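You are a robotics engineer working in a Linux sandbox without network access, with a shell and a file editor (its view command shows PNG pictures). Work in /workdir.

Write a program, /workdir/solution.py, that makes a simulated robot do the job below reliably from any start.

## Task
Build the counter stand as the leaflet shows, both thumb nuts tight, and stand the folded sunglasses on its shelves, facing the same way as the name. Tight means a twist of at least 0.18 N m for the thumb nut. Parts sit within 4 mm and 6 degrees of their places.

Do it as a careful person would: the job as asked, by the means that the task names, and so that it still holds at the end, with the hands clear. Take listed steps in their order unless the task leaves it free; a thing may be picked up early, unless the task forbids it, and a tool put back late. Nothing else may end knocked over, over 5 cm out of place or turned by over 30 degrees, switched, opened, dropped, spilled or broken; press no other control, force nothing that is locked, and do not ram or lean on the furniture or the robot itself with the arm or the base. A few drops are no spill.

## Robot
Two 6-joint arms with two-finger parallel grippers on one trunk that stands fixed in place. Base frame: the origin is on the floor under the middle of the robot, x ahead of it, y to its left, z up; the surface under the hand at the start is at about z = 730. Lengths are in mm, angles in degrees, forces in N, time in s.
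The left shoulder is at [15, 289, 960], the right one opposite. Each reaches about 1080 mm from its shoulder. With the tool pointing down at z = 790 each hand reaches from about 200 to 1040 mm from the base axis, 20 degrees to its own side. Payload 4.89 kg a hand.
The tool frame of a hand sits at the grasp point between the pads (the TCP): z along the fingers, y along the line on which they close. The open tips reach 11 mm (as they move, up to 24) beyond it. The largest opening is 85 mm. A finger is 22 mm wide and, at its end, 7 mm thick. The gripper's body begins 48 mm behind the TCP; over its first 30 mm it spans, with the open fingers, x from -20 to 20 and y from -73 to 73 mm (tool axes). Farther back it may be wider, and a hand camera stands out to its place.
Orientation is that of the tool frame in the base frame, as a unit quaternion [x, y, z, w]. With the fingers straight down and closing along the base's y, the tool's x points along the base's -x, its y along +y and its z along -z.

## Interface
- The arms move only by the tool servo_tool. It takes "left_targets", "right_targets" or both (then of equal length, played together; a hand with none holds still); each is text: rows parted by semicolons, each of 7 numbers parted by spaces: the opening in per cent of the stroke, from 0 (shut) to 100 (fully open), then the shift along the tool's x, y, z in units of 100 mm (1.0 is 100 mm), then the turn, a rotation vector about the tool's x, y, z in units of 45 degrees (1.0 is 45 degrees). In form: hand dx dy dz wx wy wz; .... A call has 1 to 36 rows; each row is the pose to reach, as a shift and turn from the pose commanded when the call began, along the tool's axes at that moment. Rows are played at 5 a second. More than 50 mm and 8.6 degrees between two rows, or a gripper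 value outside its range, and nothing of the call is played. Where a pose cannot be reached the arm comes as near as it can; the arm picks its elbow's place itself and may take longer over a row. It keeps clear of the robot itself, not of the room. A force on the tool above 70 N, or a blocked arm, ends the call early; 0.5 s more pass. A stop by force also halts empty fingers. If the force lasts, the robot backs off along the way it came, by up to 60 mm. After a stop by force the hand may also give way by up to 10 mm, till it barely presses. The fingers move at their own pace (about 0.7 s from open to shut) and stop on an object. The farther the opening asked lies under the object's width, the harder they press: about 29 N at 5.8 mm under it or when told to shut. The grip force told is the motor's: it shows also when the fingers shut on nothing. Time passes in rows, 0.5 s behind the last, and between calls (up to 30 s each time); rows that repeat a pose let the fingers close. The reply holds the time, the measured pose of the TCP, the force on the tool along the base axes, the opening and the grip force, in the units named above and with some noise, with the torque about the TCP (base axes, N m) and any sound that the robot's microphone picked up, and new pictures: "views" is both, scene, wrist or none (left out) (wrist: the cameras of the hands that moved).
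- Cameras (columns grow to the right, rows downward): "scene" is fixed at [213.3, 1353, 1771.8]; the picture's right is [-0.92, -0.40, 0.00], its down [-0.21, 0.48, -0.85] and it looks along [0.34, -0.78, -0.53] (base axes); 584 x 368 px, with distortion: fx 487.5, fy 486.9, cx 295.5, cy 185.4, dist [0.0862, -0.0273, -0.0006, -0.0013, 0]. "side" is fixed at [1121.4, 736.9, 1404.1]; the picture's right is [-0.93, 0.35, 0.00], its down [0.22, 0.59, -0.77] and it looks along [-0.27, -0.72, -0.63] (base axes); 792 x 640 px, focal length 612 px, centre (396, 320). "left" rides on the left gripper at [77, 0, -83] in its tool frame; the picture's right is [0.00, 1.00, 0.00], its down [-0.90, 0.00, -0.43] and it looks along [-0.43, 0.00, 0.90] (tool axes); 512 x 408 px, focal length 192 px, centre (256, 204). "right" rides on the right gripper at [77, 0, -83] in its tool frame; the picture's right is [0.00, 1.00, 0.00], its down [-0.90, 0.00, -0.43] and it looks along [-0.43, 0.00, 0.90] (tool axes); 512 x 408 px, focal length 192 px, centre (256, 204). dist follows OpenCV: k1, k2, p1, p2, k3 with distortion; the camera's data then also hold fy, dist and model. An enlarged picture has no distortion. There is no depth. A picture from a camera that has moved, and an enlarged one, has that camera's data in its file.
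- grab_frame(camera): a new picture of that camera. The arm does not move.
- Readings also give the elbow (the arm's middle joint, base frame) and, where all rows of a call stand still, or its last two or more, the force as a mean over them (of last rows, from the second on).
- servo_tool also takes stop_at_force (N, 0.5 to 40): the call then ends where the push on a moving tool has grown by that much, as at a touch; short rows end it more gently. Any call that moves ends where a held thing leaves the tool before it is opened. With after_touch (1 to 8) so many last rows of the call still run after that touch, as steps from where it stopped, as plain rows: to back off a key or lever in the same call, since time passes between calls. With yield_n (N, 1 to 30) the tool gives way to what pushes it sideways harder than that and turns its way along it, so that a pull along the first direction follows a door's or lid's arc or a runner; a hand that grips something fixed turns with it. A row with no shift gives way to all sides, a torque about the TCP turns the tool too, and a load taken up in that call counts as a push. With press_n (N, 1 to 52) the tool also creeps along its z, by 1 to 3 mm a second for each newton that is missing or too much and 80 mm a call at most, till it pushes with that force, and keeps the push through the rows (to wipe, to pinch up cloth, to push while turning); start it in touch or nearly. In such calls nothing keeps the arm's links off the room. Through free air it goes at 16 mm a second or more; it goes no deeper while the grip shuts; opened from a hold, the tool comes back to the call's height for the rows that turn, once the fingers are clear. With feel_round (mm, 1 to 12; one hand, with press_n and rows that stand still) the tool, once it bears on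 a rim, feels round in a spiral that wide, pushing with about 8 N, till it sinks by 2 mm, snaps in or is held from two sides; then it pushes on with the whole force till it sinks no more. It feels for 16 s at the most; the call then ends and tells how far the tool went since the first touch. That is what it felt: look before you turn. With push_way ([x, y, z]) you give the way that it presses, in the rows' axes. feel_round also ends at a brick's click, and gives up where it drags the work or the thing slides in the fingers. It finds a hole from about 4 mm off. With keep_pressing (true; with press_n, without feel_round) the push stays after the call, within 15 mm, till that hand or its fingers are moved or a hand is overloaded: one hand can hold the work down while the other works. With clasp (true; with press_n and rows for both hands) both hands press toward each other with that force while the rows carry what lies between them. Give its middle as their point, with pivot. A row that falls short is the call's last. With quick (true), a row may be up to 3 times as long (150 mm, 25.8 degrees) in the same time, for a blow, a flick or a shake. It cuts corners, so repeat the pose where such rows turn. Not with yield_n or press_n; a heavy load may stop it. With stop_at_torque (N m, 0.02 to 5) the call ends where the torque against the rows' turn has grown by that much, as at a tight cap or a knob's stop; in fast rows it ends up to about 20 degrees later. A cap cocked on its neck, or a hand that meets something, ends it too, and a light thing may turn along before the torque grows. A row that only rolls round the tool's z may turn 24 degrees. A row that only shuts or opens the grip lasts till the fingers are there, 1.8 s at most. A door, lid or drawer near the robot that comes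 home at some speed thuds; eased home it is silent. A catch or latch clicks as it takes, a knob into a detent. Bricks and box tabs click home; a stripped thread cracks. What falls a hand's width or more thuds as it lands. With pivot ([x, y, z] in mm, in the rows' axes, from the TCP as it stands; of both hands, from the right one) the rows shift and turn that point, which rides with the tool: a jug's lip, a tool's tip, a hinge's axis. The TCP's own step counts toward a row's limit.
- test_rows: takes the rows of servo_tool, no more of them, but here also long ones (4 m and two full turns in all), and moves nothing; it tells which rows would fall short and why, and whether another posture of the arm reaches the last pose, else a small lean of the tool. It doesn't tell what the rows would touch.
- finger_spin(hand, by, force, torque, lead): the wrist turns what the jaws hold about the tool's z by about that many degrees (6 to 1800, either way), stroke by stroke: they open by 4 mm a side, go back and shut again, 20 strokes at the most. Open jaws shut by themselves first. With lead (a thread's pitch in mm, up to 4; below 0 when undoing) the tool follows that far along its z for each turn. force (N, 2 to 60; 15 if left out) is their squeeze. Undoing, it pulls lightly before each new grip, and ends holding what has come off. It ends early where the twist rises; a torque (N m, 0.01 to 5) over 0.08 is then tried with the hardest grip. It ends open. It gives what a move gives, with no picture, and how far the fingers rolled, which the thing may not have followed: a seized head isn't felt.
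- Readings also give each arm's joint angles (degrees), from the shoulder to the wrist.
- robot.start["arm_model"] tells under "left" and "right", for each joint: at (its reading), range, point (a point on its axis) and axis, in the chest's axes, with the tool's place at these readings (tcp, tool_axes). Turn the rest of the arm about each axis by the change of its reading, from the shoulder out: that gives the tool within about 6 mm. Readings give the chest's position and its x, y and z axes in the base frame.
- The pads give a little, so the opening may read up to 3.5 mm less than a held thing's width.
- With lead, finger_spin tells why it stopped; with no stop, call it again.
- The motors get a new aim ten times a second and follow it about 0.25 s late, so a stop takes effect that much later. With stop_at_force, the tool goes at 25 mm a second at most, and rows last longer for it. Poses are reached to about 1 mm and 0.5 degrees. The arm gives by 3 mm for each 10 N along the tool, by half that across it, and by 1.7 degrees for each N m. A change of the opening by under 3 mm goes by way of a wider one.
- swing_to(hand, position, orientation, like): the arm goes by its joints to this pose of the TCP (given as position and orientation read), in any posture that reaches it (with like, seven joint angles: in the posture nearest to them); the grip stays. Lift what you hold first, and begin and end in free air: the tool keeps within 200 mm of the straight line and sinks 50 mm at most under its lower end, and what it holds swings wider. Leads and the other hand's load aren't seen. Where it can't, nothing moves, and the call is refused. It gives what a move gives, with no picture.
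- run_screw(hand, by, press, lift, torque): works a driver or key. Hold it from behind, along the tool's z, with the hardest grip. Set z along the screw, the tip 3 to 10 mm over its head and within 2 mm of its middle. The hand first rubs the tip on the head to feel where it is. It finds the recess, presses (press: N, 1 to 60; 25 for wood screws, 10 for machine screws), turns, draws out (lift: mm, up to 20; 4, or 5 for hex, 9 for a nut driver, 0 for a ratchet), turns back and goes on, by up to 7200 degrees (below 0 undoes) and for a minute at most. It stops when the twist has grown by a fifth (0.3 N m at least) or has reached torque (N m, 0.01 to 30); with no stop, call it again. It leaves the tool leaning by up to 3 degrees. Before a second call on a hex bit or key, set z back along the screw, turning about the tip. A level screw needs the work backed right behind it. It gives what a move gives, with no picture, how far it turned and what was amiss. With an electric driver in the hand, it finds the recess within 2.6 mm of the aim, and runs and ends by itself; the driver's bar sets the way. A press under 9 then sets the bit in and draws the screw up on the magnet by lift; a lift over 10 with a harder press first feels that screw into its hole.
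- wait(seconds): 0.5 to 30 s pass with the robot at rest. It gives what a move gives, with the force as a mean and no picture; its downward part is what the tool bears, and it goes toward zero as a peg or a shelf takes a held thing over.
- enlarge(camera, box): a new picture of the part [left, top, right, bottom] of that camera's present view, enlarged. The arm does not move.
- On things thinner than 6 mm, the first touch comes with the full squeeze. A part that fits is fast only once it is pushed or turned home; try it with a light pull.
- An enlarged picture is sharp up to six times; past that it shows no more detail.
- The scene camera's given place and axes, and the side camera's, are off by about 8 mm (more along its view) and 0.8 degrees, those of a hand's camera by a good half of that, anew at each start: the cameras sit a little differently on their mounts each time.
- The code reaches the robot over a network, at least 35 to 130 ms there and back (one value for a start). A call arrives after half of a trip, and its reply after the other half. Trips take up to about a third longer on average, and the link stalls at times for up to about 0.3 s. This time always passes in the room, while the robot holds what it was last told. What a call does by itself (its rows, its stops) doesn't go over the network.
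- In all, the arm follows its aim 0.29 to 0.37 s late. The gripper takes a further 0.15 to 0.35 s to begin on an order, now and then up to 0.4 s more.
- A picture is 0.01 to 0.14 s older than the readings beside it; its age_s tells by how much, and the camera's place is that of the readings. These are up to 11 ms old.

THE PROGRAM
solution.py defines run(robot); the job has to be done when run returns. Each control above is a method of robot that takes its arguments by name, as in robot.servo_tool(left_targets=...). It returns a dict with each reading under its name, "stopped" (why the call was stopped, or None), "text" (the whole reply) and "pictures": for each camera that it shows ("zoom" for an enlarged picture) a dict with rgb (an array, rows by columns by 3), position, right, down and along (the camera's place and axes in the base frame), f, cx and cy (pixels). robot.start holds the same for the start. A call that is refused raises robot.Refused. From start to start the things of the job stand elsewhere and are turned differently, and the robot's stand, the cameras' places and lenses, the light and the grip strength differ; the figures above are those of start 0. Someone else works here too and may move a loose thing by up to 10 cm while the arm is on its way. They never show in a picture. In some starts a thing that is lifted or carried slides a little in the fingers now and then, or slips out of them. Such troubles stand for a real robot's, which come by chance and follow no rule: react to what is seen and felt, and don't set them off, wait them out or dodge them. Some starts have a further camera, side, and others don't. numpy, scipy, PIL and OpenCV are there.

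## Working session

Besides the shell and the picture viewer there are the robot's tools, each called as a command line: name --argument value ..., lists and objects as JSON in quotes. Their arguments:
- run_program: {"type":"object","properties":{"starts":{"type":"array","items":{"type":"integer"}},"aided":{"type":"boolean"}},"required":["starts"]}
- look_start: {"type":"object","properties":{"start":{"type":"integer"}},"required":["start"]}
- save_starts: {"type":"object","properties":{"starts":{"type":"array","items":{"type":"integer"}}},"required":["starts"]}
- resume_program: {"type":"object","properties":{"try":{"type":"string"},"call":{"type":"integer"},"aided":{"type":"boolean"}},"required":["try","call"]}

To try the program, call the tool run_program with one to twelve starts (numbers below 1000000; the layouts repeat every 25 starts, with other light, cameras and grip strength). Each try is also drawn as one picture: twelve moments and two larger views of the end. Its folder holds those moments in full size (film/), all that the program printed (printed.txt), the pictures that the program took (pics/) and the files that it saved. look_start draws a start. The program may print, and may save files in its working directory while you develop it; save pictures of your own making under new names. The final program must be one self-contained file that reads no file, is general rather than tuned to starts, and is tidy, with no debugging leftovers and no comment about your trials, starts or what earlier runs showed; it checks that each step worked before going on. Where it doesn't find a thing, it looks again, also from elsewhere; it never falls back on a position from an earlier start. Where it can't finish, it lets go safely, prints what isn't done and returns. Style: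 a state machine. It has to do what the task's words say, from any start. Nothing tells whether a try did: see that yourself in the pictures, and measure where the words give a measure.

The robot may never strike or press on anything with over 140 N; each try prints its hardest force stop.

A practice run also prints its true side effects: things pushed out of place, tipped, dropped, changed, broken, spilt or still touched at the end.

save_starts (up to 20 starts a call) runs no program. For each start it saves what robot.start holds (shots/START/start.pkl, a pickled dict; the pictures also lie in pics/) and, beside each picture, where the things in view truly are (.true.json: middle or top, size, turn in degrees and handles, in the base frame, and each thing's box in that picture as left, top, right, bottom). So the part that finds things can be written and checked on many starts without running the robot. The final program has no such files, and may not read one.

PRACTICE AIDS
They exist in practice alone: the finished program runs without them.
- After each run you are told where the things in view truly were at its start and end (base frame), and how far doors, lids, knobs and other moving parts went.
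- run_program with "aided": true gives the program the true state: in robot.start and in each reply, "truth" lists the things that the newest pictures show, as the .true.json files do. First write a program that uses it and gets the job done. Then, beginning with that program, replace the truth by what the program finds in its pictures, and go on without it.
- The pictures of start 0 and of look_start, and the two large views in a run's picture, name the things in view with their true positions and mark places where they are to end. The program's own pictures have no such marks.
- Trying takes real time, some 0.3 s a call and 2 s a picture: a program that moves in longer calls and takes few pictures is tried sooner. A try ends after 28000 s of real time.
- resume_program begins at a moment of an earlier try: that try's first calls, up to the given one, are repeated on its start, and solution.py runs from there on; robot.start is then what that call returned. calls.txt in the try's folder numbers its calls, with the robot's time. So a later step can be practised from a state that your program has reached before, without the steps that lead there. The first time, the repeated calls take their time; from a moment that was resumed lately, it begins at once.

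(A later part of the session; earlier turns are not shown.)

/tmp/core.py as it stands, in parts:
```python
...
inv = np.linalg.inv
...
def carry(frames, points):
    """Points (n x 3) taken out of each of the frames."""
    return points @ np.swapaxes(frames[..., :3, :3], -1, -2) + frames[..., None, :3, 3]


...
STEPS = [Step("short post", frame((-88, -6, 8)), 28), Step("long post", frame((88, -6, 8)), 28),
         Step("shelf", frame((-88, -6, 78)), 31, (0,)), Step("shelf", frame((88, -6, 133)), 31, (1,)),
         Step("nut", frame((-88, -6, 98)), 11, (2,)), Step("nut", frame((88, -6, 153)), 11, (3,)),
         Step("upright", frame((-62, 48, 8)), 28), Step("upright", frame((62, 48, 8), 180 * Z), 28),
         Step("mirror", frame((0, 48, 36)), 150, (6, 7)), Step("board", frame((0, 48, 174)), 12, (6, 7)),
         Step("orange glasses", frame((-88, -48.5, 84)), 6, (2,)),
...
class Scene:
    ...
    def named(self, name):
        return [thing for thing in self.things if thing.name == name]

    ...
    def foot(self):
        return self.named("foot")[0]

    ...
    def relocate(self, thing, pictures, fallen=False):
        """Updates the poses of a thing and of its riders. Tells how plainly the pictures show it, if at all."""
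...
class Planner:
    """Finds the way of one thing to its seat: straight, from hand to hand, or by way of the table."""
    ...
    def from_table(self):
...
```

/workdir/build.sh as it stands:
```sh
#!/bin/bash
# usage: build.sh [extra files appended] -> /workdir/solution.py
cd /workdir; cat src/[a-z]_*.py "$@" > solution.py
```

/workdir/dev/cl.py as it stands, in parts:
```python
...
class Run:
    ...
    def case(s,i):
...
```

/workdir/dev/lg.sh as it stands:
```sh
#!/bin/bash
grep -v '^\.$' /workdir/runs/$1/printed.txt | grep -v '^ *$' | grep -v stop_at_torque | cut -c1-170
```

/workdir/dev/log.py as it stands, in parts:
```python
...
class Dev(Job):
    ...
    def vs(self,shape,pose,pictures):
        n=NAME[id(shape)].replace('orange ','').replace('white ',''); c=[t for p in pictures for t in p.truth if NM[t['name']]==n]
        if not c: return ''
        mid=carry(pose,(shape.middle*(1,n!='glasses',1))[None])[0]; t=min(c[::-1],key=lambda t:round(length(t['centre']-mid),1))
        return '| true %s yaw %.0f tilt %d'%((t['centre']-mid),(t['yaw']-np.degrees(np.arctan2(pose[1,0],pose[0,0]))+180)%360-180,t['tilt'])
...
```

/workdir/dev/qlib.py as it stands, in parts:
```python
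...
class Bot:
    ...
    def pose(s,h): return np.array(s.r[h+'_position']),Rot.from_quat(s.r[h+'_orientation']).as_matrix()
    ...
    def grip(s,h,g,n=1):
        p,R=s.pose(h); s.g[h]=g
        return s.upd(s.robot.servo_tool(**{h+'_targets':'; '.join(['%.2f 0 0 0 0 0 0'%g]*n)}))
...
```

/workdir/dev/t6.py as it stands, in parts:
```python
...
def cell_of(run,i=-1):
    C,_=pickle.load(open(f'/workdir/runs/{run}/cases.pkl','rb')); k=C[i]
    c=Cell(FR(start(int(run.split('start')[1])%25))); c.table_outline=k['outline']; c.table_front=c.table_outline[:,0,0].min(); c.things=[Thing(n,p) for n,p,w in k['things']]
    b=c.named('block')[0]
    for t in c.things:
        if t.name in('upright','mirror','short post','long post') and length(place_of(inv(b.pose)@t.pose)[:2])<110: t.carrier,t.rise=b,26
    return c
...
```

```bash
cd /workdir; ./build.sh dev/log.py; cd dev; for s in 406 419 422; do ./lg.sh 030_start$s | awk '/RELEASE mirror/{p=1} p' | sed -n 2p; done; cat > t33.py <<'E'
from cl import *
from t6 import cell_of
np.set_printoptions(precision=1,suppress=True,linewidth=200)
R=Run('029_start406'); S,g,P,wo=R.case(53); m=wo[0]; m.carrier=S.named('block')[0]; m.rise=26
print(S.relocate(m,P,fallen=True),vs('mirror',m.pose,P),m.carrier and 1)
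P=R.case(56)[2]
print(S.relocate(m,P,fallen=True),vs('mirror',m.pose,P),m.carrier and 1, np.degrees(np.arccos(m.pose[2,2])))
c=cell_of('029_start406',53); k=c.named('mirror')[0]; k.pose=m.pose; p=Planner(c,k,STEPS[8]).from_table(); print(p.action,p.cost,p.grip.spot)
for run in('027_start344','026_start337','028_start356'):
    R=Run(run)
    for i,k in enumerate(R.C):
        if k['state']=='search' and k['shape']=='mirror' and k['kind']=='find': 
            S,g,P,wo=R.case(i); m=wo[0]; b=S.named('block')[0]; T=[t for p in P for t in p.truth if t['name']=='mirror panel']
            print(run,i,T and (carry(inv(b.pose),np.array([T[-1]['centre']])),carry(inv(S.foot.pose),np.array([T[-1]['centre']])),T[-1]['tilt']),vs('mirror',m.pose,P))
E
python3 t33.py
```

```text
     #80 measure mirror q0.91 a0.66 s0.55 shift [-0.   0.5  0.4] [0.6 0.1 0.4] | true [-0.   0.8 -0.6] yaw -180 tilt 0
     #63 measure mirror q0.98 a0.52 s0.67 shift [0.  0.5 0.6] [0.7 0.2 0. ] | true [-0.4  0.4 -0.7] yaw -0 tilt 0
     #61 measure mirror q0.96 a0.56 s1.16 shift [-0.   0.  -0.7] [-0.2  0.   0.1] | true [-0.   1.3  0.8] yaw -180 tilt 0
import 0.7
0.6266508040269528 [-7.1  3.   0.7  2.  12. ] 1
0.6584020694595903 [-0.2 -0.3 -0.4  0.4 12. ] 1 11.838220045705443
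seat 1.6390717640138734 (-32, 0, 124)
027_start344 63 (array([[247.4, 214.8, 101. ]]), array([[-16.6,  33. , 100.9]]), 7) [-14.5  17.1  -0.1  -0.2   7. ]
027_start344 65 (array([[247.4, 214.8, 101. ]]), array([[-16.6,  33. , 100.9]]), 7) [-10.9  16.6   0.7  -0.2   7. ]
026_start337 66 (array([[331. ,  69.3,  24. ]]), array([[-18.1, 114.9,  23.7]]), 85) [ 66.8  18.9 -77.3  72.4  85. ]
026_start337 68 (array([[331. ,  69.3,  24. ]]), array([[-18.1, 114.9,  23.7]]), 85) [  -1.5   -0.6    0.7 -179.1   85. ]
026_start337 76 (array([[331. ,  69.3,  24. ]]), array([[-18.1, 114.9,  23.7]]), 85) [ 148.7 -174.5  -41.   143.3   85. ]
026_start337 78 (array([[331. ,  69.3,  24. ]]), array([[-18.1, 114.9,  23.7]]), 85) [121.3 -97.5  22.   72.5  85. ]
026_start337 82 (array([[331. ,  69.3,  24. ]]), array([[-18.1, 114.9,  23.7]]), 85) [121.  -97.1  22.   72.5  85. ]
026_start337 84 (array([[331. ,  69.3,  24. ]]), array([[-18.1, 114.9,  23.7]]), 85) [ 95.1 -89.6  22.  -17.7  85. ]
026_start337 88 (array([[331. ,  69.3,  24. ]]), array([[-18.1, 114.9,  23.7]]), 85) [ 113.8  -96.2   22.  -108.    85. ]
026_start337 90 (array([[331. ,  69.3,  24. ]]), array([[-18.1, 114.9,  23.7]]), 85) [15.3 -3.9 -4.  -4.7 85. ]
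028_start356 100 (array([[287.1, 194.2, 121. ]]), array([[-63.1,  33.2, 120.8]]), 40) [-4.  64.7 19.9  6.7 40. ]
028_start356 102 (array([[287.1, 194.2, 121. ]]), array([[-63.1,  33.2, 120.8]]), 40) [-0.1 -0.5  0.5 -0.2 40. ]
028_start356 115 (array([[-248.3,   41.8,    2. ]]), array([[-576. , -183.2,    1.8]]), 90) [ 68.  14. -63.   0.  90.]
028_start356 117 (array([[-248.3,   41.8,    2. ]]), array([[-576. , -183.2,    1.8]]), 90) [ 0.3 -0.5  0.   0.2 90. ]
028_start356 121 (array([[-189.1, -131.6,    2. ]]), array([[-496.1, -348.1,    1.9]]), 90) [   1.    -0.8    0.  -180.    90. ]
028_start356 123 (array([[-189.1, -131.6,    2. ]]), array([[-496.1, -348.1,    1.9]]), 90) [  0.1  -1.    0.  179.8  90. ]
028_start356 139 (array([[661.6,  23.7,   2. ]]), array([[329.4, -90.7,   2.1]]), 90) [ -23.   66.  -63. -180.   90.]
028_start356 141 (array([[661.6,  23.7,   2. ]]), array([[329.4, -90.7,   2.1]]), 90) [  1.2  -0.2   0.  179.6  90. ]
028_start356 145 (array([[671.8, -88. ,   2. ]]), array([[ 353.1, -200.2,    2.2]]), 90) [   4.   -5.    0. -180.   90.]
028_start356 147 (array([[671.8, -88. ,   2. ]]), array([[ 353.1, -200.2,    2.2]]), 90) [ 0.8 -0.1  0.  -0.3 90. ]
028_start356 155 (array([[728.4, -13.2,   2. ]]), array([[ 400.2, -119.2,    2.1]]), 90) [ 72.2 -60.2   0.   -0.   90. ]
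028_start356 157 (array([[728.4, -13.2,   2. ]]), array([[ 400.2, -119.2,    2.1]]), 90) [  -0.2    0.2    0.  -180.    90. ]
028_start356 161 (array([[732. , -90.1,   2. ]]), array([[ 413.1, -195.1,    2.2]]), 90) [-1.   0.4  0.   0.  90. ]
028_start356 163 (array([[732. , -90.1,   2. ]]), array([[ 413.1, -195.1,    2.2]]), 90) [ 0.3  0.2  0.  -0.1 90. ]
```

```bash
cd /workdir; ./build.sh; awk 'length>120' solution.py; python3 -m pyflakes solution.py 2>&1 | head; python3 -c "import solution"; grep -n -E 'truth|pickle|open\(|print\(' solution.py; cp solution.py dev/solution_run031.py; cp -r src /tmp/src_run031; wc solution.py
```

```text
python3.13: No module named pyflakes
1962:                print(f"{state.__name__}: {trouble}")
2252:        print("The stand is built and the sunglasses stand on it.")
2256:        print(f"the {thing.name} {finding}")
2317:                print(f"give_up: {trouble}")
2318:        print("Not done:", ", ".join(step.name for step in STEPS if step not in self.done) or "the last check")
  2323  14238 119955 solution.py
```

run_program --starts '[437,438,439,440,441,442,443,444,445,446,447,448]'

```text
start 437: the program ran to its end; ended at 1073 s after 605 calls; force stops 0; side effects: none; picture: runs/031_start437/film.png
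truly, at the start (base frame, mm): concrete foot middle [846.0, 35.0, 748.0], turned -89.0 degrees; short maple post middle [701.0, 360.0, 787.0], turned -70.0 degrees; small shelf middle [751.0, -281.0, 740.0], turned 71.0 degrees; sample sunglasses middle [697.0, 101.0, 752.0], turned -110.0 degrees; long maple post middle [732.0, 275.0, 814.0], turned -70.0 degrees; small shelf middle [938.0, -301.0, 740.0], turned -96.0 degrees; sample sunglasses middle [636.0, -98.0, 751.0], turned -94.0 degrees; grooved upright middle [772.0, 385.0, 825.0], turned -70.0 degrees; grooved upright middle [803.0, 301.0, 825.0], turned 110.0 degrees; mirror panel middle [861.0, 370.0, 801.0], turned -70.0 degrees; name board middle [1103.0, -280.0, 746.0], turned -56.0 degrees; thumb nut middle [640.0, -319.0, 738.0], turned -57.0 degrees; thumb nut middle [866.0, -365.0, 738.0], turned 95.0 degrees; white sample sunglasses right temple middle [650.0, -103.0, 756.0], turned to 87.6 degrees (shut 88.0, open 0.0); white sample sunglasses left temple middle [645.0, -94.0, 756.0], turned to 88.0 degrees (shut 88.0, open 0.0); orange sample sunglasses left temple middle [707.0, 101.0, 757.0], turned to 88.0 degrees (shut 88.0, open 0.0)
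truly, at the end (base frame, mm): concrete foot middle [846.0, 35.0, 748.0], turned -89.0 degrees; short maple post middle [838.0, 123.0, 789.0], turned -89.0 degrees; small shelf middle [817.0, 122.0, 818.0], turned -90.0 degrees; sample sunglasses middle [796.0, 122.0, 835.0], turned -89.0 degrees; long maple post middle [840.0, -53.0, 816.0], turned -89.0 degrees; small shelf middle [818.0, -54.0, 873.0], turned -89.0 degrees; sample sunglasses middle [798.0, -54.0, 889.0], turned -89.0 degrees; grooved upright middle [894.0, 97.0, 827.0], turned -89.0 degrees; grooved upright middle [895.0, -27.0, 827.0], turned 91.0 degrees; mirror panel middle [894.0, 36.0, 831.0], turned -89.0 degrees; name board middle [894.0, 35.0, 920.0], turned -89.0 degrees; thumb nut middle [837.0, 123.0, 836.0], turned -7.0 degrees; thumb nut middle [838.0, -53.0, 891.0], turned 67.0 degrees
truly, parts that move: white sample sunglasses right temple turns from 88 (shut) to 0 (open) degrees: 87.6 at the start, 87.6 to 88 on the way, 87.6 at the end; white sample sunglasses left temple turns from 88 (shut) to 0 (open) degrees: 88 at the start, 88 to 88 on the way, 88 at the end; orange sample sunglasses left temple turns from 88 (shut) to 0 (open) degrees: 88 at the start, 88 to 88 on the way, 88 at the end; orange sample sunglasses right temple turns from 88 (shut) to 0 (open) degrees: 87.6 at the start, 87.6 to 88 on the way, 87.6 at the end
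tighten: the nut is not on its post
The stand is built and the sunglasses stand on it.

start 438: the program ran to its end; ended at 1118 s after 606 calls; force stops 0; side effects: none; picture: runs/031_start438/film.png
truly, at the start (base frame, mm): concrete foot middle [852.0, -59.0, 748.0], turned -91.0 degrees; short maple post middle [767.0, 261.0, 787.0], turned -67.0 degrees; small shelf middle [748.0, -479.0, 740.0], turned -5.0 degrees; sample sunglasses middle [714.0, -53.0, 752.0], turned -86.0 degrees; long maple post middle [802.0, 179.0, 814.0], turned -67.0 degrees; small shelf middle [1050.0, -390.0, 740.0], turned -111.0 degrees; sample sunglasses middle [664.0, -154.0, 751.0], turned -103.0 degrees; grooved upright middle [836.0, 291.0, 825.0], turned -67.0 degrees; grooved upright middle [871.0, 208.0, 825.0], turned 113.0 degrees; mirror panel middle [926.0, 279.0, 801.0], turned -67.0 degrees; name board middle [1037.0, -149.0, 746.0], turned 72.0 degrees; thumb nut middle [840.0, -333.0, 738.0], turned -179.0 degrees; thumb nut middle [723.0, -366.0, 738.0], turned 132.0 degrees; white sample sunglasses right temple middle [677.0, -161.0, 756.0], turned to 87.6 degrees (shut 88.0, open 0.0); white sample sunglasses left temple middle [674.0, -152.0, 756.0], turned to 88.0 degrees (shut 88.0, open 0.0); orange sample sunglasses right temple middle [729.0, -56.0, 757.0], turned to 87.6 degrees (shut 88.0, open 0.0)
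truly, at the end (base frame, mm): concrete foot middle [852.0, -59.0, 748.0], turned -91.0 degrees; short maple post middle [847.0, 29.0, 789.0], turned -91.0 degrees; small shelf middle [825.0, 29.0, 818.0], turned -91.0 degrees; sample sunglasses middle [804.0, 29.0, 835.0], turned -91.0 degrees; long maple post middle [843.0, -147.0, 816.0], turned -91.0 degrees; small shelf middle [820.0, -146.0, 873.0], turned -91.0 degrees; sample sunglasses middle [800.0, -145.0, 889.0], turned -91.0 degrees; grooved upright middle [902.0, 2.0, 827.0], turned -91.0 degrees; grooved upright middle [899.0, -123.0, 827.0], turned 89.0 degrees; mirror panel middle [901.0, -60.0, 831.0], turned -91.0 degrees; name board middle [900.0, -60.0, 920.0], turned -91.0 degrees; thumb nut middle [846.0, 29.0, 836.0], turned 176.0 degrees; thumb nut middle [841.0, -146.0, 891.0], turned -129.0 degrees
truly, parts that move: white sample sunglasses right temple turns from 88 (shut) to 0 (open) degrees: 87.6 at the start, 87.6 to 88 on the way, 87.6 at the end; white sample sunglasses left temple turns from 88 (shut) to 0 (open) degrees: 88 at the start, 88 to 88 on the way, 88 at the end; orange sample sunglasses right temple turns from 88 (shut) to 0 (open) degrees: 87.6 at the start, 87.6 to 88 on the way, 87.6 at the end; orange sample sunglasses left temple turns from 88 (shut) to 0 (open) degrees: 88 at the start, 88 to 88 on the way, 88 at the end
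take: the shelf is no longer between the fingers
The stand is built and the sunglasses stand on it.

start 439: the program ran to its end; ended at 1380 s after 779 calls; force stops 0; side effects: none; picture: runs/031_start439/film.png
truly, at the start (base frame, mm): concrete foot middle [836.0, -34.0, 748.0], turned 80.0 degrees; short maple post middle [762.0, 294.0, 787.0], turned -73.0 degrees; small shelf middle [778.0, -378.0, 740.0], turned -107.0 degrees; sample sunglasses middle [664.0, 87.0, 752.0], turned -80.0 degrees; long maple post middle [788.0, 207.0, 814.0], turned -73.0 degrees; small shelf middle [1021.0, -56.0, 740.0], turned -60.0 degrees; sample sunglasses middle [706.0, -146.0, 751.0], turned -85.0 degrees; grooved upright middle [834.0, 315.0, 825.0], turned -73.0 degrees; grooved upright middle [860.0, 229.0, 825.0], turned 107.0 degrees; mirror panel middle [922.0, 294.0, 801.0], turned -73.0 degrees; name board middle [1032.0, -299.0, 746.0], turned -85.0 degrees; thumb nut middle [682.0, -440.0, 738.0], turned -27.0 degrees; thumb nut middle [916.0, -264.0, 738.0], turned 154.0 degrees; orange sample sunglasses left temple middle [672.0, 92.0, 757.0], turned to 88.0 degrees (shut 88.0, open 0.0); white sample sunglasses left temple middle [715.0, -141.0, 756.0], turned to 88.0 degrees (shut 88.0, open 0.0); orange sample sunglasses right temple middle [678.0, 86.0, 757.0], turned to 87.6 degrees (shut 88.0, open 0.0)
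truly, at the end (base frame, mm): concrete foot middle [836.0, -34.0, 748.0], turned 80.0 degrees; short maple post middle [827.0, -122.0, 789.0], turned -100.0 degrees; small shelf middle [849.0, -126.0, 818.0], turned 80.0 degrees; sample sunglasses middle [869.0, -130.0, 835.0], turned 81.0 degrees; long maple post middle [860.0, 52.0, 816.0], turned 170.0 degrees; small shelf middle [882.0, 48.0, 873.0], turned 80.0 degrees; sample sunglasses middle [901.0, 43.0, 889.0], turned 81.0 degrees; grooved upright middle [778.0, -86.0, 827.0], turned 80.0 degrees; grooved upright middle [800.0, 36.0, 827.0], turned -100.0 degrees; mirror panel middle [789.0, -25.0, 831.0], turned 80.0 degrees; name board middle [789.0, -24.0, 920.0], turned 80.0 degrees; thumb nut middle [829.0, -122.0, 836.0], turned 23.0 degrees; thumb nut middle [862.0, 52.0, 891.0], turned 174.0 degrees
truly, parts that move: orange sample sunglasses left temple turns from 88 (shut) to 0 (open) degrees: 88 at the start, 88 to 88 on the way, 88 at the end; white sample sunglasses left temple turns from 88 (shut) to 0 (open) degrees: 88 at the start, 88 to 88 on the way, 88 at the end; orange sample sunglasses right temple turns from 88 (shut) to 0 (open) degrees: 87.6 at the start, 87.6 to 88 on the way, 87.6 at the end; white sample sunglasses right temple turns from 88 (shut) to 0 (open) degrees: 87.6 at the start, 87.6 to 88 on the way, 87.6 at the end
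mount: the upright has shifted in the hand
mount: the mirror slipped out of the hand
mount: the board slipped out of the hand
mount: the board has shifted in the hand
The stand is built and the sunglasses stand on it.

start 440: the program ran to its end; ended at 1031 s after 606 calls; force stops 0; side effects: none; picture: runs/031_start440/film.png
truly, at the start (base frame, mm): concrete foot middle [893.0, -100.0, 748.0], turned -78.0 degrees; short maple post middle [697.0, 288.0, 787.0], turned -93.0 degrees; small shelf middle [765.0, -440.0, 740.0], turned -58.0 degrees; sample sunglasses middle [733.0, 62.0, 752.0], turned -77.0 degrees; long maple post middle [692.0, 199.0, 814.0], turned -93.0 degrees; small shelf middle [951.0, -414.0, 740.0], turned -105.0 degrees; sample sunglasses middle [678.0, -145.0, 751.0], turned -130.0 degrees; grooved upright middle [772.0, 284.0, 825.0], turned -93.0 degrees; grooved upright middle [767.0, 195.0, 825.0], turned 87.0 degrees; mirror panel middle [848.0, 235.0, 801.0], turned -93.0 degrees; name board middle [1099.0, -220.0, 746.0], turned -156.0 degrees; thumb nut middle [725.0, -268.0, 738.0], turned -16.0 degrees; thumb nut middle [673.0, -311.0, 738.0], turned 138.0 degrees; white sample sunglasses right temple middle [687.0, -157.0, 756.0], turned to 87.6 degrees (shut 88.0, open 0.0); white sample sunglasses left temple middle [687.0, -148.0, 756.0], turned to 88.0 degrees (shut 88.0, open 0.0); orange sample sunglasses left temple middle [741.0, 68.0, 757.0], turned to 88.0 degrees (shut 88.0, open 0.0)
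truly, at the end (base frame, mm): concrete foot middle [893.0, -100.0, 748.0], turned -78.0 degrees; short maple post middle [867.0, -15.0, 789.0], turned -168.0 degrees; small shelf middle [883.0, -193.0, 873.0], turned -78.0 degrees; sample sunglasses middle [827.0, -25.0, 835.0], turned -77.0 degrees; long maple post middle [905.0, -188.0, 816.0], turned -78.0 degrees; small shelf middle [846.0, -20.0, 818.0], turned -77.0 degrees; sample sunglasses middle [863.0, -197.0, 889.0], turned -77.0 degrees; grooved upright middle [926.0, -29.0, 827.0], turned -78.0 degrees; grooved upright middle [953.0, -150.0, 827.0], turned 102.0 degrees; mirror panel middle [940.0, -90.0, 831.0], turned -78.0 degrees; name board middle [939.0, -89.0, 920.0], turned -78.0 degrees; thumb nut middle [866.0, -16.0, 836.0], turned 156.0 degrees; thumb nut middle [903.0, -189.0, 891.0], turned -55.0 degrees
truly, parts that move: white sample sunglasses right temple turns from 88 (shut) to 0 (open) degrees: 87.6 at the start, 87.6 to 88 on the way, 87.6 at the end; white sample sunglasses left temple turns from 88 (shut) to 0 (open) degrees: 88 at the start, 88 to 88 on the way, 88 at the end; orange sample sunglasses left temple turns from 88 (shut) to 0 (open) degrees: 88 at the start, 88 to 88 on the way, 88 at the end; orange sample sunglasses right temple turns from 88 (shut) to 0 (open) degrees: 87.6 at the start, 87.6 to 87.7 on the way, 87.6 at the end
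The stand is built and the sunglasses stand on it.

start 441: the program ran to its end; ended at 1081 s after 635 calls; force stops 0; side effects: none; picture: runs/031_start441/film.png
truly, at the start (base frame, mm): concrete foot middle [822.0, 32.0, 748.0], turned -101.0 degrees; short maple post middle [756.0, 418.0, 787.0], turned -107.0 degrees; small shelf middle [1040.0, -257.0, 740.0], turned -19.0 degrees; sample sunglasses middle [658.0, 61.0, 752.0], turned -59.0 degrees; long maple post middle [730.0, 332.0, 814.0], turned -107.0 degrees; small shelf middle [824.0, -283.0, 740.0], turned -86.0 degrees; sample sunglasses middle [675.0, -116.0, 751.0], turned -77.0 degrees; grooved upright middle [828.0, 396.0, 825.0], turned -107.0 degrees; grooved upright middle [802.0, 310.0, 825.0], turned 73.0 degrees; mirror panel middle [890.0, 331.0, 801.0], turned -107.0 degrees; name board middle [1022.0, -82.0, 746.0], turned -64.0 degrees; thumb nut middle [673.0, -244.0, 738.0], turned 36.0 degrees; thumb nut middle [883.0, -437.0, 738.0], turned -110.0 degrees; white sample sunglasses right temple middle [689.0, -117.0, 756.0], turned to 87.6 degrees (shut 88.0, open 0.0); white sample sunglasses left temple middle [682.0, -110.0, 756.0], turned to 88.0 degrees (shut 88.0, open 0.0); drilled block middle [812.0, 354.0, 743.0], turned -107.0 degrees
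truly, at the end (base frame, mm): concrete foot middle [822.0, 32.0, 748.0], turned -101.0 degrees; short maple post middle [833.0, 119.0, 789.0], turned -101.0 degrees; small shelf middle [776.0, -48.0, 873.0], turned -102.0 degrees; sample sunglasses middle [791.0, 127.0, 835.0], turned -101.0 degrees; long maple post middle [797.0, -53.0, 816.0], turned 169.0 degrees; small shelf middle [812.0, 124.0, 818.0], turned -102.0 degrees; sample sunglasses middle [756.0, -45.0, 889.0], turned -99.0 degrees; grooved upright middle [882.0, 83.0, 827.0], turned -102.0 degrees; grooved upright middle [857.0, -39.0, 827.0], turned 79.0 degrees; mirror panel middle [869.0, 23.0, 831.0], turned 78.0 degrees; name board middle [869.0, 23.0, 920.0], turned -102.0 degrees; thumb nut middle [832.0, 120.0, 836.0], turned 109.0 degrees; thumb nut middle [796.0, -53.0, 891.0], turned 95.0 degrees
truly, parts that move: white sample sunglasses right temple turns from 88 (shut) to 0 (open) degrees: 87.6 at the start, 87.6 to 87.8 on the way, 87.6 at the end; white sample sunglasses left temple turns from 88 (shut) to 0 (open) degrees: 88 at the start, 88 to 88 on the way, 88 at the end; orange sample sunglasses right temple turns from 88 (shut) to 0 (open) degrees: 87.6 at the start, 87.6 to 88 on the way, 87.6 at the end; orange sample sunglasses left temple turns from 88 (shut) to 0 (open) degrees: 88 at the start, 88 to 88 on the way, 88 at the end
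take: the nut is no longer between the fingers
The stand is built and the sunglasses stand on it.

start 442: the program ran to its end; ended at 1170 s after 690 calls; force stops 0; side effects: none; picture: runs/031_start442/film.png
truly, at the start (base frame, mm): concrete foot middle [938.0, -152.0, 748.0], turned 177.0 degrees; short maple post middle [758.0, 99.0, 787.0], turned -64.0 degrees; small shelf middle [790.0, -474.0, 740.0], turned 90.0 degrees; sample sunglasses middle [644.0, -11.0, 752.0], turned -102.0 degrees; long maple post middle [798.0, 19.0, 814.0], turned -64.0 degrees; small shelf middle [941.0, -404.0, 740.0], turned -77.0 degrees; sample sunglasses middle [679.0, -246.0, 751.0], turned -81.0 degrees; grooved upright middle [825.0, 132.0, 825.0], turned -64.0 degrees; grooved upright middle [865.0, 52.0, 825.0], turned 116.0 degrees; mirror panel middle [916.0, 127.0, 801.0], turned -64.0 degrees; name board middle [1078.0, -375.0, 746.0], turned -90.0 degrees; thumb nut middle [708.0, -497.0, 738.0], turned -26.0 degrees; thumb nut middle [728.0, -201.0, 738.0], turned 39.0 degrees; orange sample sunglasses left temple middle [654.0, -9.0, 757.0], turned to 88.0 degrees (shut 88.0, open 0.0); orange sample sunglasses right temple middle [657.0, -18.0, 757.0], turned to 87.6 degrees (shut 88.0, open 0.0); white sample sunglasses right temple middle [693.0, -247.0, 756.0], turned to 87.6 degrees (shut 88.0, open 0.0)
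truly, at the end (base frame, mm): concrete foot middle [938.0, -152.0, 748.0], turned 177.0 degrees; short maple post middle [1026.0, -150.0, 789.0], turned -93.0 degrees; small shelf middle [1027.0, -128.0, 818.0], turned 177.0 degrees; sample sunglasses middle [1028.0, -107.0, 835.0], turned 178.0 degrees; long maple post middle [851.0, -141.0, 816.0], turned 177.0 degrees; small shelf middle [851.0, -119.0, 873.0], turned 178.0 degrees; sample sunglasses middle [853.0, -98.0, 889.0], turned 178.0 degrees; grooved upright middle [998.0, -203.0, 827.0], turned 177.0 degrees; grooved upright middle [874.0, -197.0, 827.0], turned -3.0 degrees; mirror panel middle [936.0, -200.0, 831.0], turned 177.0 degrees; name board middle [935.0, -200.0, 920.0], turned 177.0 degrees; thumb nut middle [1026.0, -148.0, 836.0], turned 97.0 degrees; thumb nut middle [851.0, -139.0, 891.0], turned 67.0 degrees
truly, parts that move: orange sample sunglasses left temple turns from 88 (shut) to 0 (open) degrees: 88 at the start, 88 to 88 on the way, 88 at the end; orange sample sunglasses right temple turns from 88 (shut) to 0 (open) degrees: 87.6 at the start, 87.6 to 88 on the way, 87.6 at the end; white sample sunglasses right temple turns from 88 (shut) to 0 (open) degrees: 87.6 at the start, 87.6 to 88 on the way, 87.6 at the end; white sample sunglasses left temple turns from 88 (shut) to 0 (open) degrees: 88 at the start, 88 to 88 on the way, 88 at the end
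mount: the board has shifted in the hand
The stand is built and the sunglasses stand on it.

start 443: the program ran to its end; ended at 1020 s after 609 calls; force stops 0; side effects: none; picture: runs/031_start443/film.png
truly, at the start (base frame, mm): concrete foot middle [865.0, -101.0, 748.0], turned -94.0 degrees; short maple post middle [816.0, 304.0, 787.0], turned -98.0 degrees; small shelf middle [1068.0, -219.0, 740.0], turned -5.0 degrees; sample sunglasses middle [681.0, 18.0, 752.0], turned -85.0 degrees; long maple post middle [803.0, 215.0, 814.0], turned -98.0 degrees; small shelf middle [759.0, -548.0, 740.0], turned -101.0 degrees; sample sunglasses middle [654.0, -237.0, 751.0], turned -80.0 degrees; grooved upright middle [890.0, 293.0, 825.0], turned -98.0 degrees; grooved upright middle [877.0, 204.0, 825.0], turned 82.0 degrees; mirror panel middle [961.0, 237.0, 801.0], turned -98.0 degrees; name board middle [1023.0, -403.0, 746.0], turned -127.0 degrees; thumb nut middle [731.0, -75.0, 738.0], turned 55.0 degrees; thumb nut middle [721.0, -304.0, 738.0], turned 9.0 degrees; white sample sunglasses right temple middle [669.0, -239.0, 756.0], turned to 87.6 degrees (shut 88.0, open 0.0); white sample sunglasses left temple middle [662.0, -232.0, 756.0], turned to 88.0 degrees (shut 88.0, open 0.0); orange sample sunglasses left temple middle [689.0, 22.0, 757.0], turned to 88.0 degrees (shut 88.0, open 0.0)
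truly, at the end (base frame, mm): concrete foot middle [865.0, -101.0, 748.0], turned -94.0 degrees; short maple post middle [864.0, -12.0, 789.0], turned -94.0 degrees; small shelf middle [829.0, -186.0, 873.0], turned -94.0 degrees; sample sunglasses middle [821.0, -9.0, 835.0], turned -94.0 degrees; long maple post middle [851.0, -188.0, 816.0], turned -94.0 degrees; small shelf middle [843.0, -11.0, 818.0], turned -94.0 degrees; sample sunglasses middle [809.0, -185.0, 889.0], turned -93.0 degrees; grooved upright middle [917.0, -42.0, 827.0], turned -94.0 degrees; grooved upright middle [908.0, -166.0, 827.0], turned 86.0 degrees; mirror panel middle [913.0, -105.0, 831.0], turned -94.0 degrees; name board middle [913.0, -104.0, 920.0], turned -94.0 degrees; thumb nut middle [849.0, -188.0, 891.0], turned 163.0 degrees; thumb nut middle [863.0, -12.0, 836.0], turned 85.0 degrees
truly, parts that move: white sample sunglasses right temple turns from 88 (shut) to 0 (open) degrees: 87.6 at the start, 87.6 to 88 on the way, 87.6 at the end; white sample sunglasses left temple turns from 88 (shut) to 0 (open) degrees: 88 at the start, 88 to 88 on the way, 88 at the end; orange sample sunglasses left temple turns from 88 (shut) to 0 (open) degrees: 88 at the start, 88 to 88 on the way, 88 at the end; orange sample sunglasses right temple turns from 88 (shut) to 0 (open) degrees: 87.6 at the start, 87.6 to 88 on the way, 87.6 at the end
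mount: the long post has shifted in the hand
The stand is built and the sunglasses stand on it.

start 444: the program ran to its end; ended at 1069 s after 597 calls; force stops 0; side effects: none; picture: runs/031_start444/film.png
truly, at the start (base frame, mm): concrete foot middle [825.0, 22.0, 748.0], turned -92.0 degrees; short maple post middle [719.0, 422.0, 787.0], turned -114.0 degrees; small shelf middle [1002.0, -97.0, 740.0], turned 12.0 degrees; sample sunglasses middle [699.0, 84.0, 752.0], turned -97.0 degrees; long maple post middle [682.0, 340.0, 814.0], turned -114.0 degrees; small shelf middle [1047.0, -292.0, 740.0], turned 90.0 degrees; sample sunglasses middle [669.0, -126.0, 751.0], turned -127.0 degrees; grooved upright middle [787.0, 391.0, 825.0], turned -114.0 degrees; grooved upright middle [750.0, 309.0, 825.0], turned 66.0 degrees; mirror panel middle [840.0, 318.0, 801.0], turned -114.0 degrees; name board middle [921.0, -334.0, 746.0], turned 127.0 degrees; thumb nut middle [640.0, 147.0, 738.0], turned -128.0 degrees; thumb nut middle [788.0, -266.0, 738.0], turned -108.0 degrees; white sample sunglasses right temple middle [678.0, -138.0, 756.0], turned to 87.6 degrees (shut 88.0, open 0.0); white sample sunglasses left temple middle [678.0, -129.0, 756.0], turned to 88.0 degrees (shut 88.0, open 0.0); orange sample sunglasses left temple middle [709.0, 86.0, 757.0], turned to 88.0 degrees (shut 88.0, open 0.0)
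truly, at the end (base frame, mm): concrete foot middle [825.0, 22.0, 748.0], turned -92.0 degrees; short maple post middle [820.0, 111.0, 789.0], turned -92.0 degrees; small shelf middle [792.0, -64.0, 873.0], turned -92.0 degrees; sample sunglasses middle [777.0, 113.0, 835.0], turned -91.0 degrees; long maple post middle [814.0, -65.0, 816.0], turned 178.0 degrees; small shelf middle [799.0, 112.0, 818.0], turned -92.0 degrees; sample sunglasses middle [771.0, -64.0, 889.0], turned -90.0 degrees; grooved upright middle [874.0, 83.0, 827.0], turned -92.0 degrees; grooved upright middle [870.0, -41.0, 827.0], turned 88.0 degrees; mirror panel middle [872.0, 21.0, 831.0], turned -92.0 degrees; name board middle [873.0, 21.0, 920.0], turned -92.0 degrees; thumb nut middle [819.0, 111.0, 836.0], turned -118.0 degrees; thumb nut middle [812.0, -65.0, 891.0], turned 155.0 degrees
truly, parts that move: white sample sunglasses right temple turns from 88 (shut) to 0 (open) degrees: 87.6 at the start, 87.6 to 88 on the way, 87.6 at the end; white sample sunglasses left temple turns from 88 (shut) to 0 (open) degrees: 88 at the start, 88 to 88 on the way, 88 at the end; orange sample sunglasses left temple turns from 88 (shut) to 0 (open) degrees: 88 at the start, 88 to 88 on the way, 88 at the end; orange sample sunglasses right temple turns from 88 (shut) to 0 (open) degrees: 87.6 at the start, 87.6 to 88 on the way, 87.6 at the end
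The stand is built and the sunglasses stand on it.

start 445: the program ran to its end; ended at 616 s after 335 calls; force stops 0; side effects: none; picture: runs/031_start445/film.png
truly, at the start (base frame, mm): concrete foot middle [842.0, -26.0, 748.0], turned -92.0 degrees; short maple post middle [684.0, 345.0, 787.0], turned -63.0 degrees; small shelf middle [1003.0, -6.0, 740.0], turned 88.0 degrees; sample sunglasses middle [635.0, 68.0, 752.0], turned -88.0 degrees; long maple post middle [724.0, 264.0, 814.0], turned -63.0 degrees; small shelf middle [777.0, -383.0, 740.0], turned 78.0 degrees; sample sunglasses middle [677.0, -12.0, 751.0], turned -84.0 degrees; grooved upright middle [751.0, 378.0, 825.0], turned -63.0 degrees; grooved upright middle [791.0, 298.0, 825.0], turned 117.0 degrees; mirror panel middle [842.0, 373.0, 801.0], turned -63.0 degrees; name board middle [1009.0, -194.0, 746.0], turned 124.0 degrees; thumb nut middle [734.0, 21.0, 738.0], turned 91.0 degrees; thumb nut middle [649.0, -266.0, 738.0], turned 174.0 degrees; orange sample sunglasses left temple middle [644.0, 72.0, 757.0], turned to 88.0 degrees (shut 88.0, open 0.0); orange sample sunglasses right temple middle [650.0, 65.0, 757.0], turned to 87.6 degrees (shut 88.0, open 0.0); drilled block middle [769.0, 336.0, 743.0], turned -63.0 degrees
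truly, at the end (base frame, mm): concrete foot middle [842.0, -26.0, 748.0], turned -92.0 degrees; short maple post middle [838.0, 63.0, 789.0], turned -92.0 degrees; small shelf middle [1058.0, 64.0, 740.0], turned -33.0 degrees; sample sunglasses middle [635.0, 68.0, 752.0], turned -88.0 degrees; long maple post middle [833.0, -113.0, 816.0], turned -92.0 degrees; small shelf middle [816.0, 64.0, 817.0], turned -92.0 degrees; sample sunglasses middle [677.0, -12.0, 751.0], turned -84.0 degrees; grooved upright middle [751.0, 378.0, 825.0], turned -64.0 degrees; grooved upright middle [791.0, 298.0, 825.0], turned 116.0 degrees; mirror panel middle [842.0, 373.0, 801.0], turned -64.0 degrees; name board middle [1009.0, -194.0, 746.0], turned 124.0 degrees; thumb nut middle [734.0, 21.0, 738.0], turned 91.0 degrees; thumb nut middle [649.0, -266.0, 738.0], turned 174.0 degrees
truly, parts that move: orange sample sunglasses left temple turns from 88 (shut) to 0 (open) degrees: 88 at the start, 88 to 88 on the way, 88 at the end; orange sample sunglasses right temple turns from 88 (shut) to 0 (open) degrees: 87.6 at the start, 87.6 to 87.6 on the way, 87.6 at the end; white sample sunglasses right temple turns from 88 (shut) to 0 (open) degrees: 87.6 at the start, 87.6 to 87.6 on the way, 87.6 at the end; white sample sunglasses left temple turns from 88 (shut) to 0 (open) degrees: 88 at the start, 88 to 88 on the way, 88 at the end
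put_down: the shelf slipped out of the hand
take: the fingers did not find the shelf
take: the fingers did not find the shelf
take: the fingers did not find the shelf
take: the fingers did not find the shelf
take: the fingers did not find the shelf
take: the fingers did not find the shelf
take: the fingers did not find the shelf
take: the fingers did not find the shelf
take: the fingers did not find the shelf
take: the fingers did not find the shelf
take: the fingers did not find the shelf
Not done: shelf, nut, nut, upright, upright, mirror, board, orange glasses, white glasses

start 446: the program ran to its end; ended at 1033 s after 610 calls; force stops 0; side effects: none; picture: runs/031_start446/film.png
truly, at the start (base frame, mm): concrete foot middle [859.0, -79.0, 748.0], turned -92.0 degrees; short maple post middle [784.0, 283.0, 787.0], turned -78.0 degrees; small shelf middle [1051.0, -166.0, 740.0], turned 14.0 degrees; sample sunglasses middle [671.0, -4.0, 752.0], turned -76.0 degrees; long maple post middle [802.0, 195.0, 814.0], turned -78.0 degrees; small shelf middle [858.0, -347.0, 740.0], turned 93.0 degrees; sample sunglasses middle [742.0, -313.0, 751.0], turned -95.0 degrees; grooved upright middle [858.0, 298.0, 825.0], turned -78.0 degrees; grooved upright middle [876.0, 210.0, 825.0], turned 102.0 degrees; mirror panel middle [944.0, 270.0, 801.0], turned -78.0 degrees; name board middle [800.0, -534.0, 746.0], turned -44.0 degrees; thumb nut middle [749.0, -181.0, 738.0], turned 154.0 degrees; thumb nut middle [681.0, -314.0, 738.0], turned 48.0 degrees; white sample sunglasses left temple middle [751.0, -310.0, 756.0], turned to 88.0 degrees (shut 88.0, open 0.0); white sample sunglasses right temple middle [756.0, -319.0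, 756.0], turned to 87.6 degrees (shut 88.0, open 0.0); orange sample sunglasses left temple middle [678.0, 1.0, 757.0], turned to 88.0 degrees (shut 88.0, open 0.0)
truly, at the end (base frame, mm): concrete foot middle [859.0, -79.0, 748.0], turned -92.0 degrees; short maple post middle [855.0, 10.0, 789.0], turned 178.0 degrees; small shelf middle [826.0, -165.0, 873.0], turned -92.0 degrees; sample sunglasses middle [814.0, 11.0, 835.0], turned -92.0 degrees; long maple post middle [848.0, -166.0, 816.0], turned -2.0 degrees; small shelf middle [834.0, 10.0, 818.0], turned -93.0 degrees; sample sunglasses middle [805.0, -165.0, 889.0], turned -92.0 degrees; grooved upright middle [909.0, -19.0, 827.0], turned -92.0 degrees; grooved upright middle [904.0, -143.0, 827.0], turned 88.0 degrees; mirror panel middle [906.0, -81.0, 831.0], turned -92.0 degrees; name board middle [907.0, -80.0, 920.0], turned -93.0 degrees; thumb nut middle [846.0, -166.0, 891.0], turned 171.0 degrees; thumb nut middle [854.0, 10.0, 836.0], turned 130.0 degrees
truly, parts that move: white sample sunglasses left temple turns from 88 (shut) to 0 (open) degrees: 88 at the start, 88 to 88 on the way, 88 at the end; white sample sunglasses right temple turns from 88 (shut) to 0 (open) degrees: 87.6 at the start, 87.6 to 88 on the way, 87.6 at the end; orange sample sunglasses left temple turns from 88 (shut) to 0 (open) degrees: 88 at the start, 88 to 88 on the way, 88 at the end; orange sample sunglasses right temple turns from 88 (shut) to 0 (open) degrees: 87.6 at the start, 87.6 to 88 on the way, 87.6 at the end
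The stand is built and the sunglasses stand on it.

start 447: the program ran to its end; ended at 967 s after 554 calls; force stops 0; side effects: none; picture: runs/031_start447/film.png
truly, at the start (base frame, mm): concrete foot middle [827.0, -128.0, 748.0], turned 89.0 degrees; short maple post middle [859.0, 307.0, 787.0], turned -128.0 degrees; small shelf middle [1095.0, -220.0, 740.0], turned 84.0 degrees; sample sunglasses middle [715.0, 58.0, 752.0], turned -101.0 degrees; long maple post middle [803.0, 236.0, 814.0], turned -128.0 degrees; small shelf middle [871.0, -409.0, 740.0], turned -100.0 degrees; sample sunglasses middle [695.0, -146.0, 751.0], turned -117.0 degrees; grooved upright middle [918.0, 261.0, 825.0], turned -128.0 degrees; grooved upright middle [862.0, 190.0, 825.0], turned 52.0 degrees; mirror panel middle [952.0, 177.0, 801.0], turned -128.0 degrees; name board middle [968.0, -367.0, 746.0], turned -90.0 degrees; thumb nut middle [637.0, 4.0, 738.0], turned -44.0 degrees; thumb nut middle [676.0, -422.0, 738.0], turned -108.0 degrees; white sample sunglasses right temple middle [706.0, -156.0, 756.0], turned to 87.6 degrees (shut 88.0, open 0.0); orange sample sunglasses left temple middle [725.0, 60.0, 757.0], turned to 88.0 degrees (shut 88.0, open 0.0); white sample sunglasses left temple middle [704.0, -146.0, 756.0], turned to 88.0 degrees (shut 88.0, open 0.0)
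truly, at the end (base frame, mm): concrete foot middle [827.0, -128.0, 748.0], turned 89.0 degrees; short maple post middle [833.0, -216.0, 789.0], turned -91.0 degrees; small shelf middle [858.0, -40.0, 873.0], turned 90.0 degrees; sample sunglasses middle [875.0, -216.0, 835.0], turned 90.0 degrees; long maple post middle [836.0, -40.0, 816.0], turned 179.0 degrees; small shelf middle [855.0, -216.0, 818.0], turned 89.0 degrees; sample sunglasses middle [878.0, -40.0, 889.0], turned 90.0 degrees; grooved upright middle [779.0, -189.0, 827.0], turned 90.0 degrees; grooved upright middle [780.0, -65.0, 827.0], turned -91.0 degrees; mirror panel middle [779.0, -127.0, 831.0], turned 90.0 degrees; name board middle [779.0, -127.0, 920.0], turned 90.0 degrees; thumb nut middle [835.0, -216.0, 836.0], turned -162.0 degrees; thumb nut middle [838.0, -40.0, 891.0], turned -107.0 degrees
truly, parts that move: white sample sunglasses right temple turns from 88 (shut) to 0 (open) degrees: 87.6 at the start, 87.6 to 87.9 on the way, 87.6 at the end; orange sample sunglasses left temple turns from 88 (shut) to 0 (open) degrees: 88 at the start, 88 to 88 on the way, 88 at the end; white sample sunglasses left temple turns from 88 (shut) to 0 (open) degrees: 88 at the start, 88 to 88 on the way, 88 at the end; orange sample sunglasses right temple turns from 88 (shut) to 0 (open) degrees: 87.6 at the start, 87.6 to 88 on the way, 87.6 at the end
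The stand is built and the sunglasses stand on it.

start 448: the program ran to its end; ended at 979 s after 586 calls; force stops 0; side effects: none; picture: runs/031_start448/film.png
truly, at the start (base frame, mm): concrete foot middle [833.0, -170.0, 748.0], turned -95.0 degrees; short maple post middle [767.0, 176.0, 787.0], turned -87.0 degrees; small shelf middle [692.0, -604.0, 740.0], turned 84.0 degrees; sample sunglasses middle [679.0, -42.0, 752.0], turned -122.0 degrees; long maple post middle [772.0, 86.0, 814.0], turned -87.0 degrees; small shelf middle [760.0, -449.0, 740.0], turned -14.0 degrees; sample sunglasses middle [710.0, -282.0, 751.0], turned -83.0 degrees; grooved upright middle [841.0, 180.0, 825.0], turned -87.0 degrees; grooved upright middle [847.0, 90.0, 825.0], turned 93.0 degrees; mirror panel middle [922.0, 140.0, 801.0], turned -87.0 degrees; name board middle [1044.0, -300.0, 746.0], turned 177.0 degrees; thumb nut middle [1002.0, -523.0, 738.0], turned 41.0 degrees; thumb nut middle [642.0, -252.0, 738.0], turned -82.0 degrees; white sample sunglasses left temple middle [718.0, -277.0, 756.0], turned to 88.0 degrees (shut 88.0, open 0.0); white sample sunglasses right temple middle [724.0, -284.0, 756.0], turned to 87.6 degrees (shut 88.0, open 0.0); drilled block middle [841.0, 135.0, 743.0], turned -87.0 degrees
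truly, at the end (base frame, mm): concrete foot middle [833.0, -170.0, 748.0], turned -95.0 degrees; short maple post middle [834.0, -81.0, 789.0], turned -95.0 degrees; small shelf middle [795.0, -254.0, 873.0], turned -95.0 degrees; sample sunglasses middle [793.0, -75.0, 835.0], turned -95.0 degrees; long maple post middle [817.0, -256.0, 816.0], turned 175.0 degrees; small shelf middle [813.0, -79.0, 818.0], turned -95.0 degrees; sample sunglasses middle [775.0, -254.0, 889.0], turned -95.0 degrees; grooved upright middle [886.0, -112.0, 827.0], turned -95.0 degrees; grooved upright middle [875.0, -236.0, 827.0], turned 85.0 degrees; mirror panel middle [880.0, -173.0, 831.0], turned -95.0 degrees; name board middle [880.0, -174.0, 920.0], turned -95.0 degrees; thumb nut middle [815.0, -256.0, 891.0], turned 156.0 degrees; thumb nut middle [833.0, -81.0, 836.0], turned -76.0 degrees; white sample sunglasses right temple middle [789.0, -259.0, 895.0], turned to 87.6 degrees (shut 88.0, open 0.0); white sample sunglasses left temple middle [784.0, -250.0, 894.0], turned to 88.0 degrees (shut 88.0, open 0.0)
truly, parts that move: white sample sunglasses left temple turns from 88 (shut) to 0 (open) degrees: 88 at the start, 88 to 88 on the way, 88 at the end; white sample sunglasses right temple turns from 88 (shut) to 0 (open) degrees: 87.6 at the start, 87.6 to 87.7 on the way, 87.6 at the end; orange sample sunglasses right temple turns from 88 (shut) to 0 (open) degrees: 87.6 at the start, 87.6 to 88 on the way, 87.6 at the end; orange sample sunglasses left temple turns from 88 (shut) to 0 (open) degrees: 88 at the start, 88 to 88 on the way, 88 at the end
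The stand is built and the sunglasses stand on it.
```

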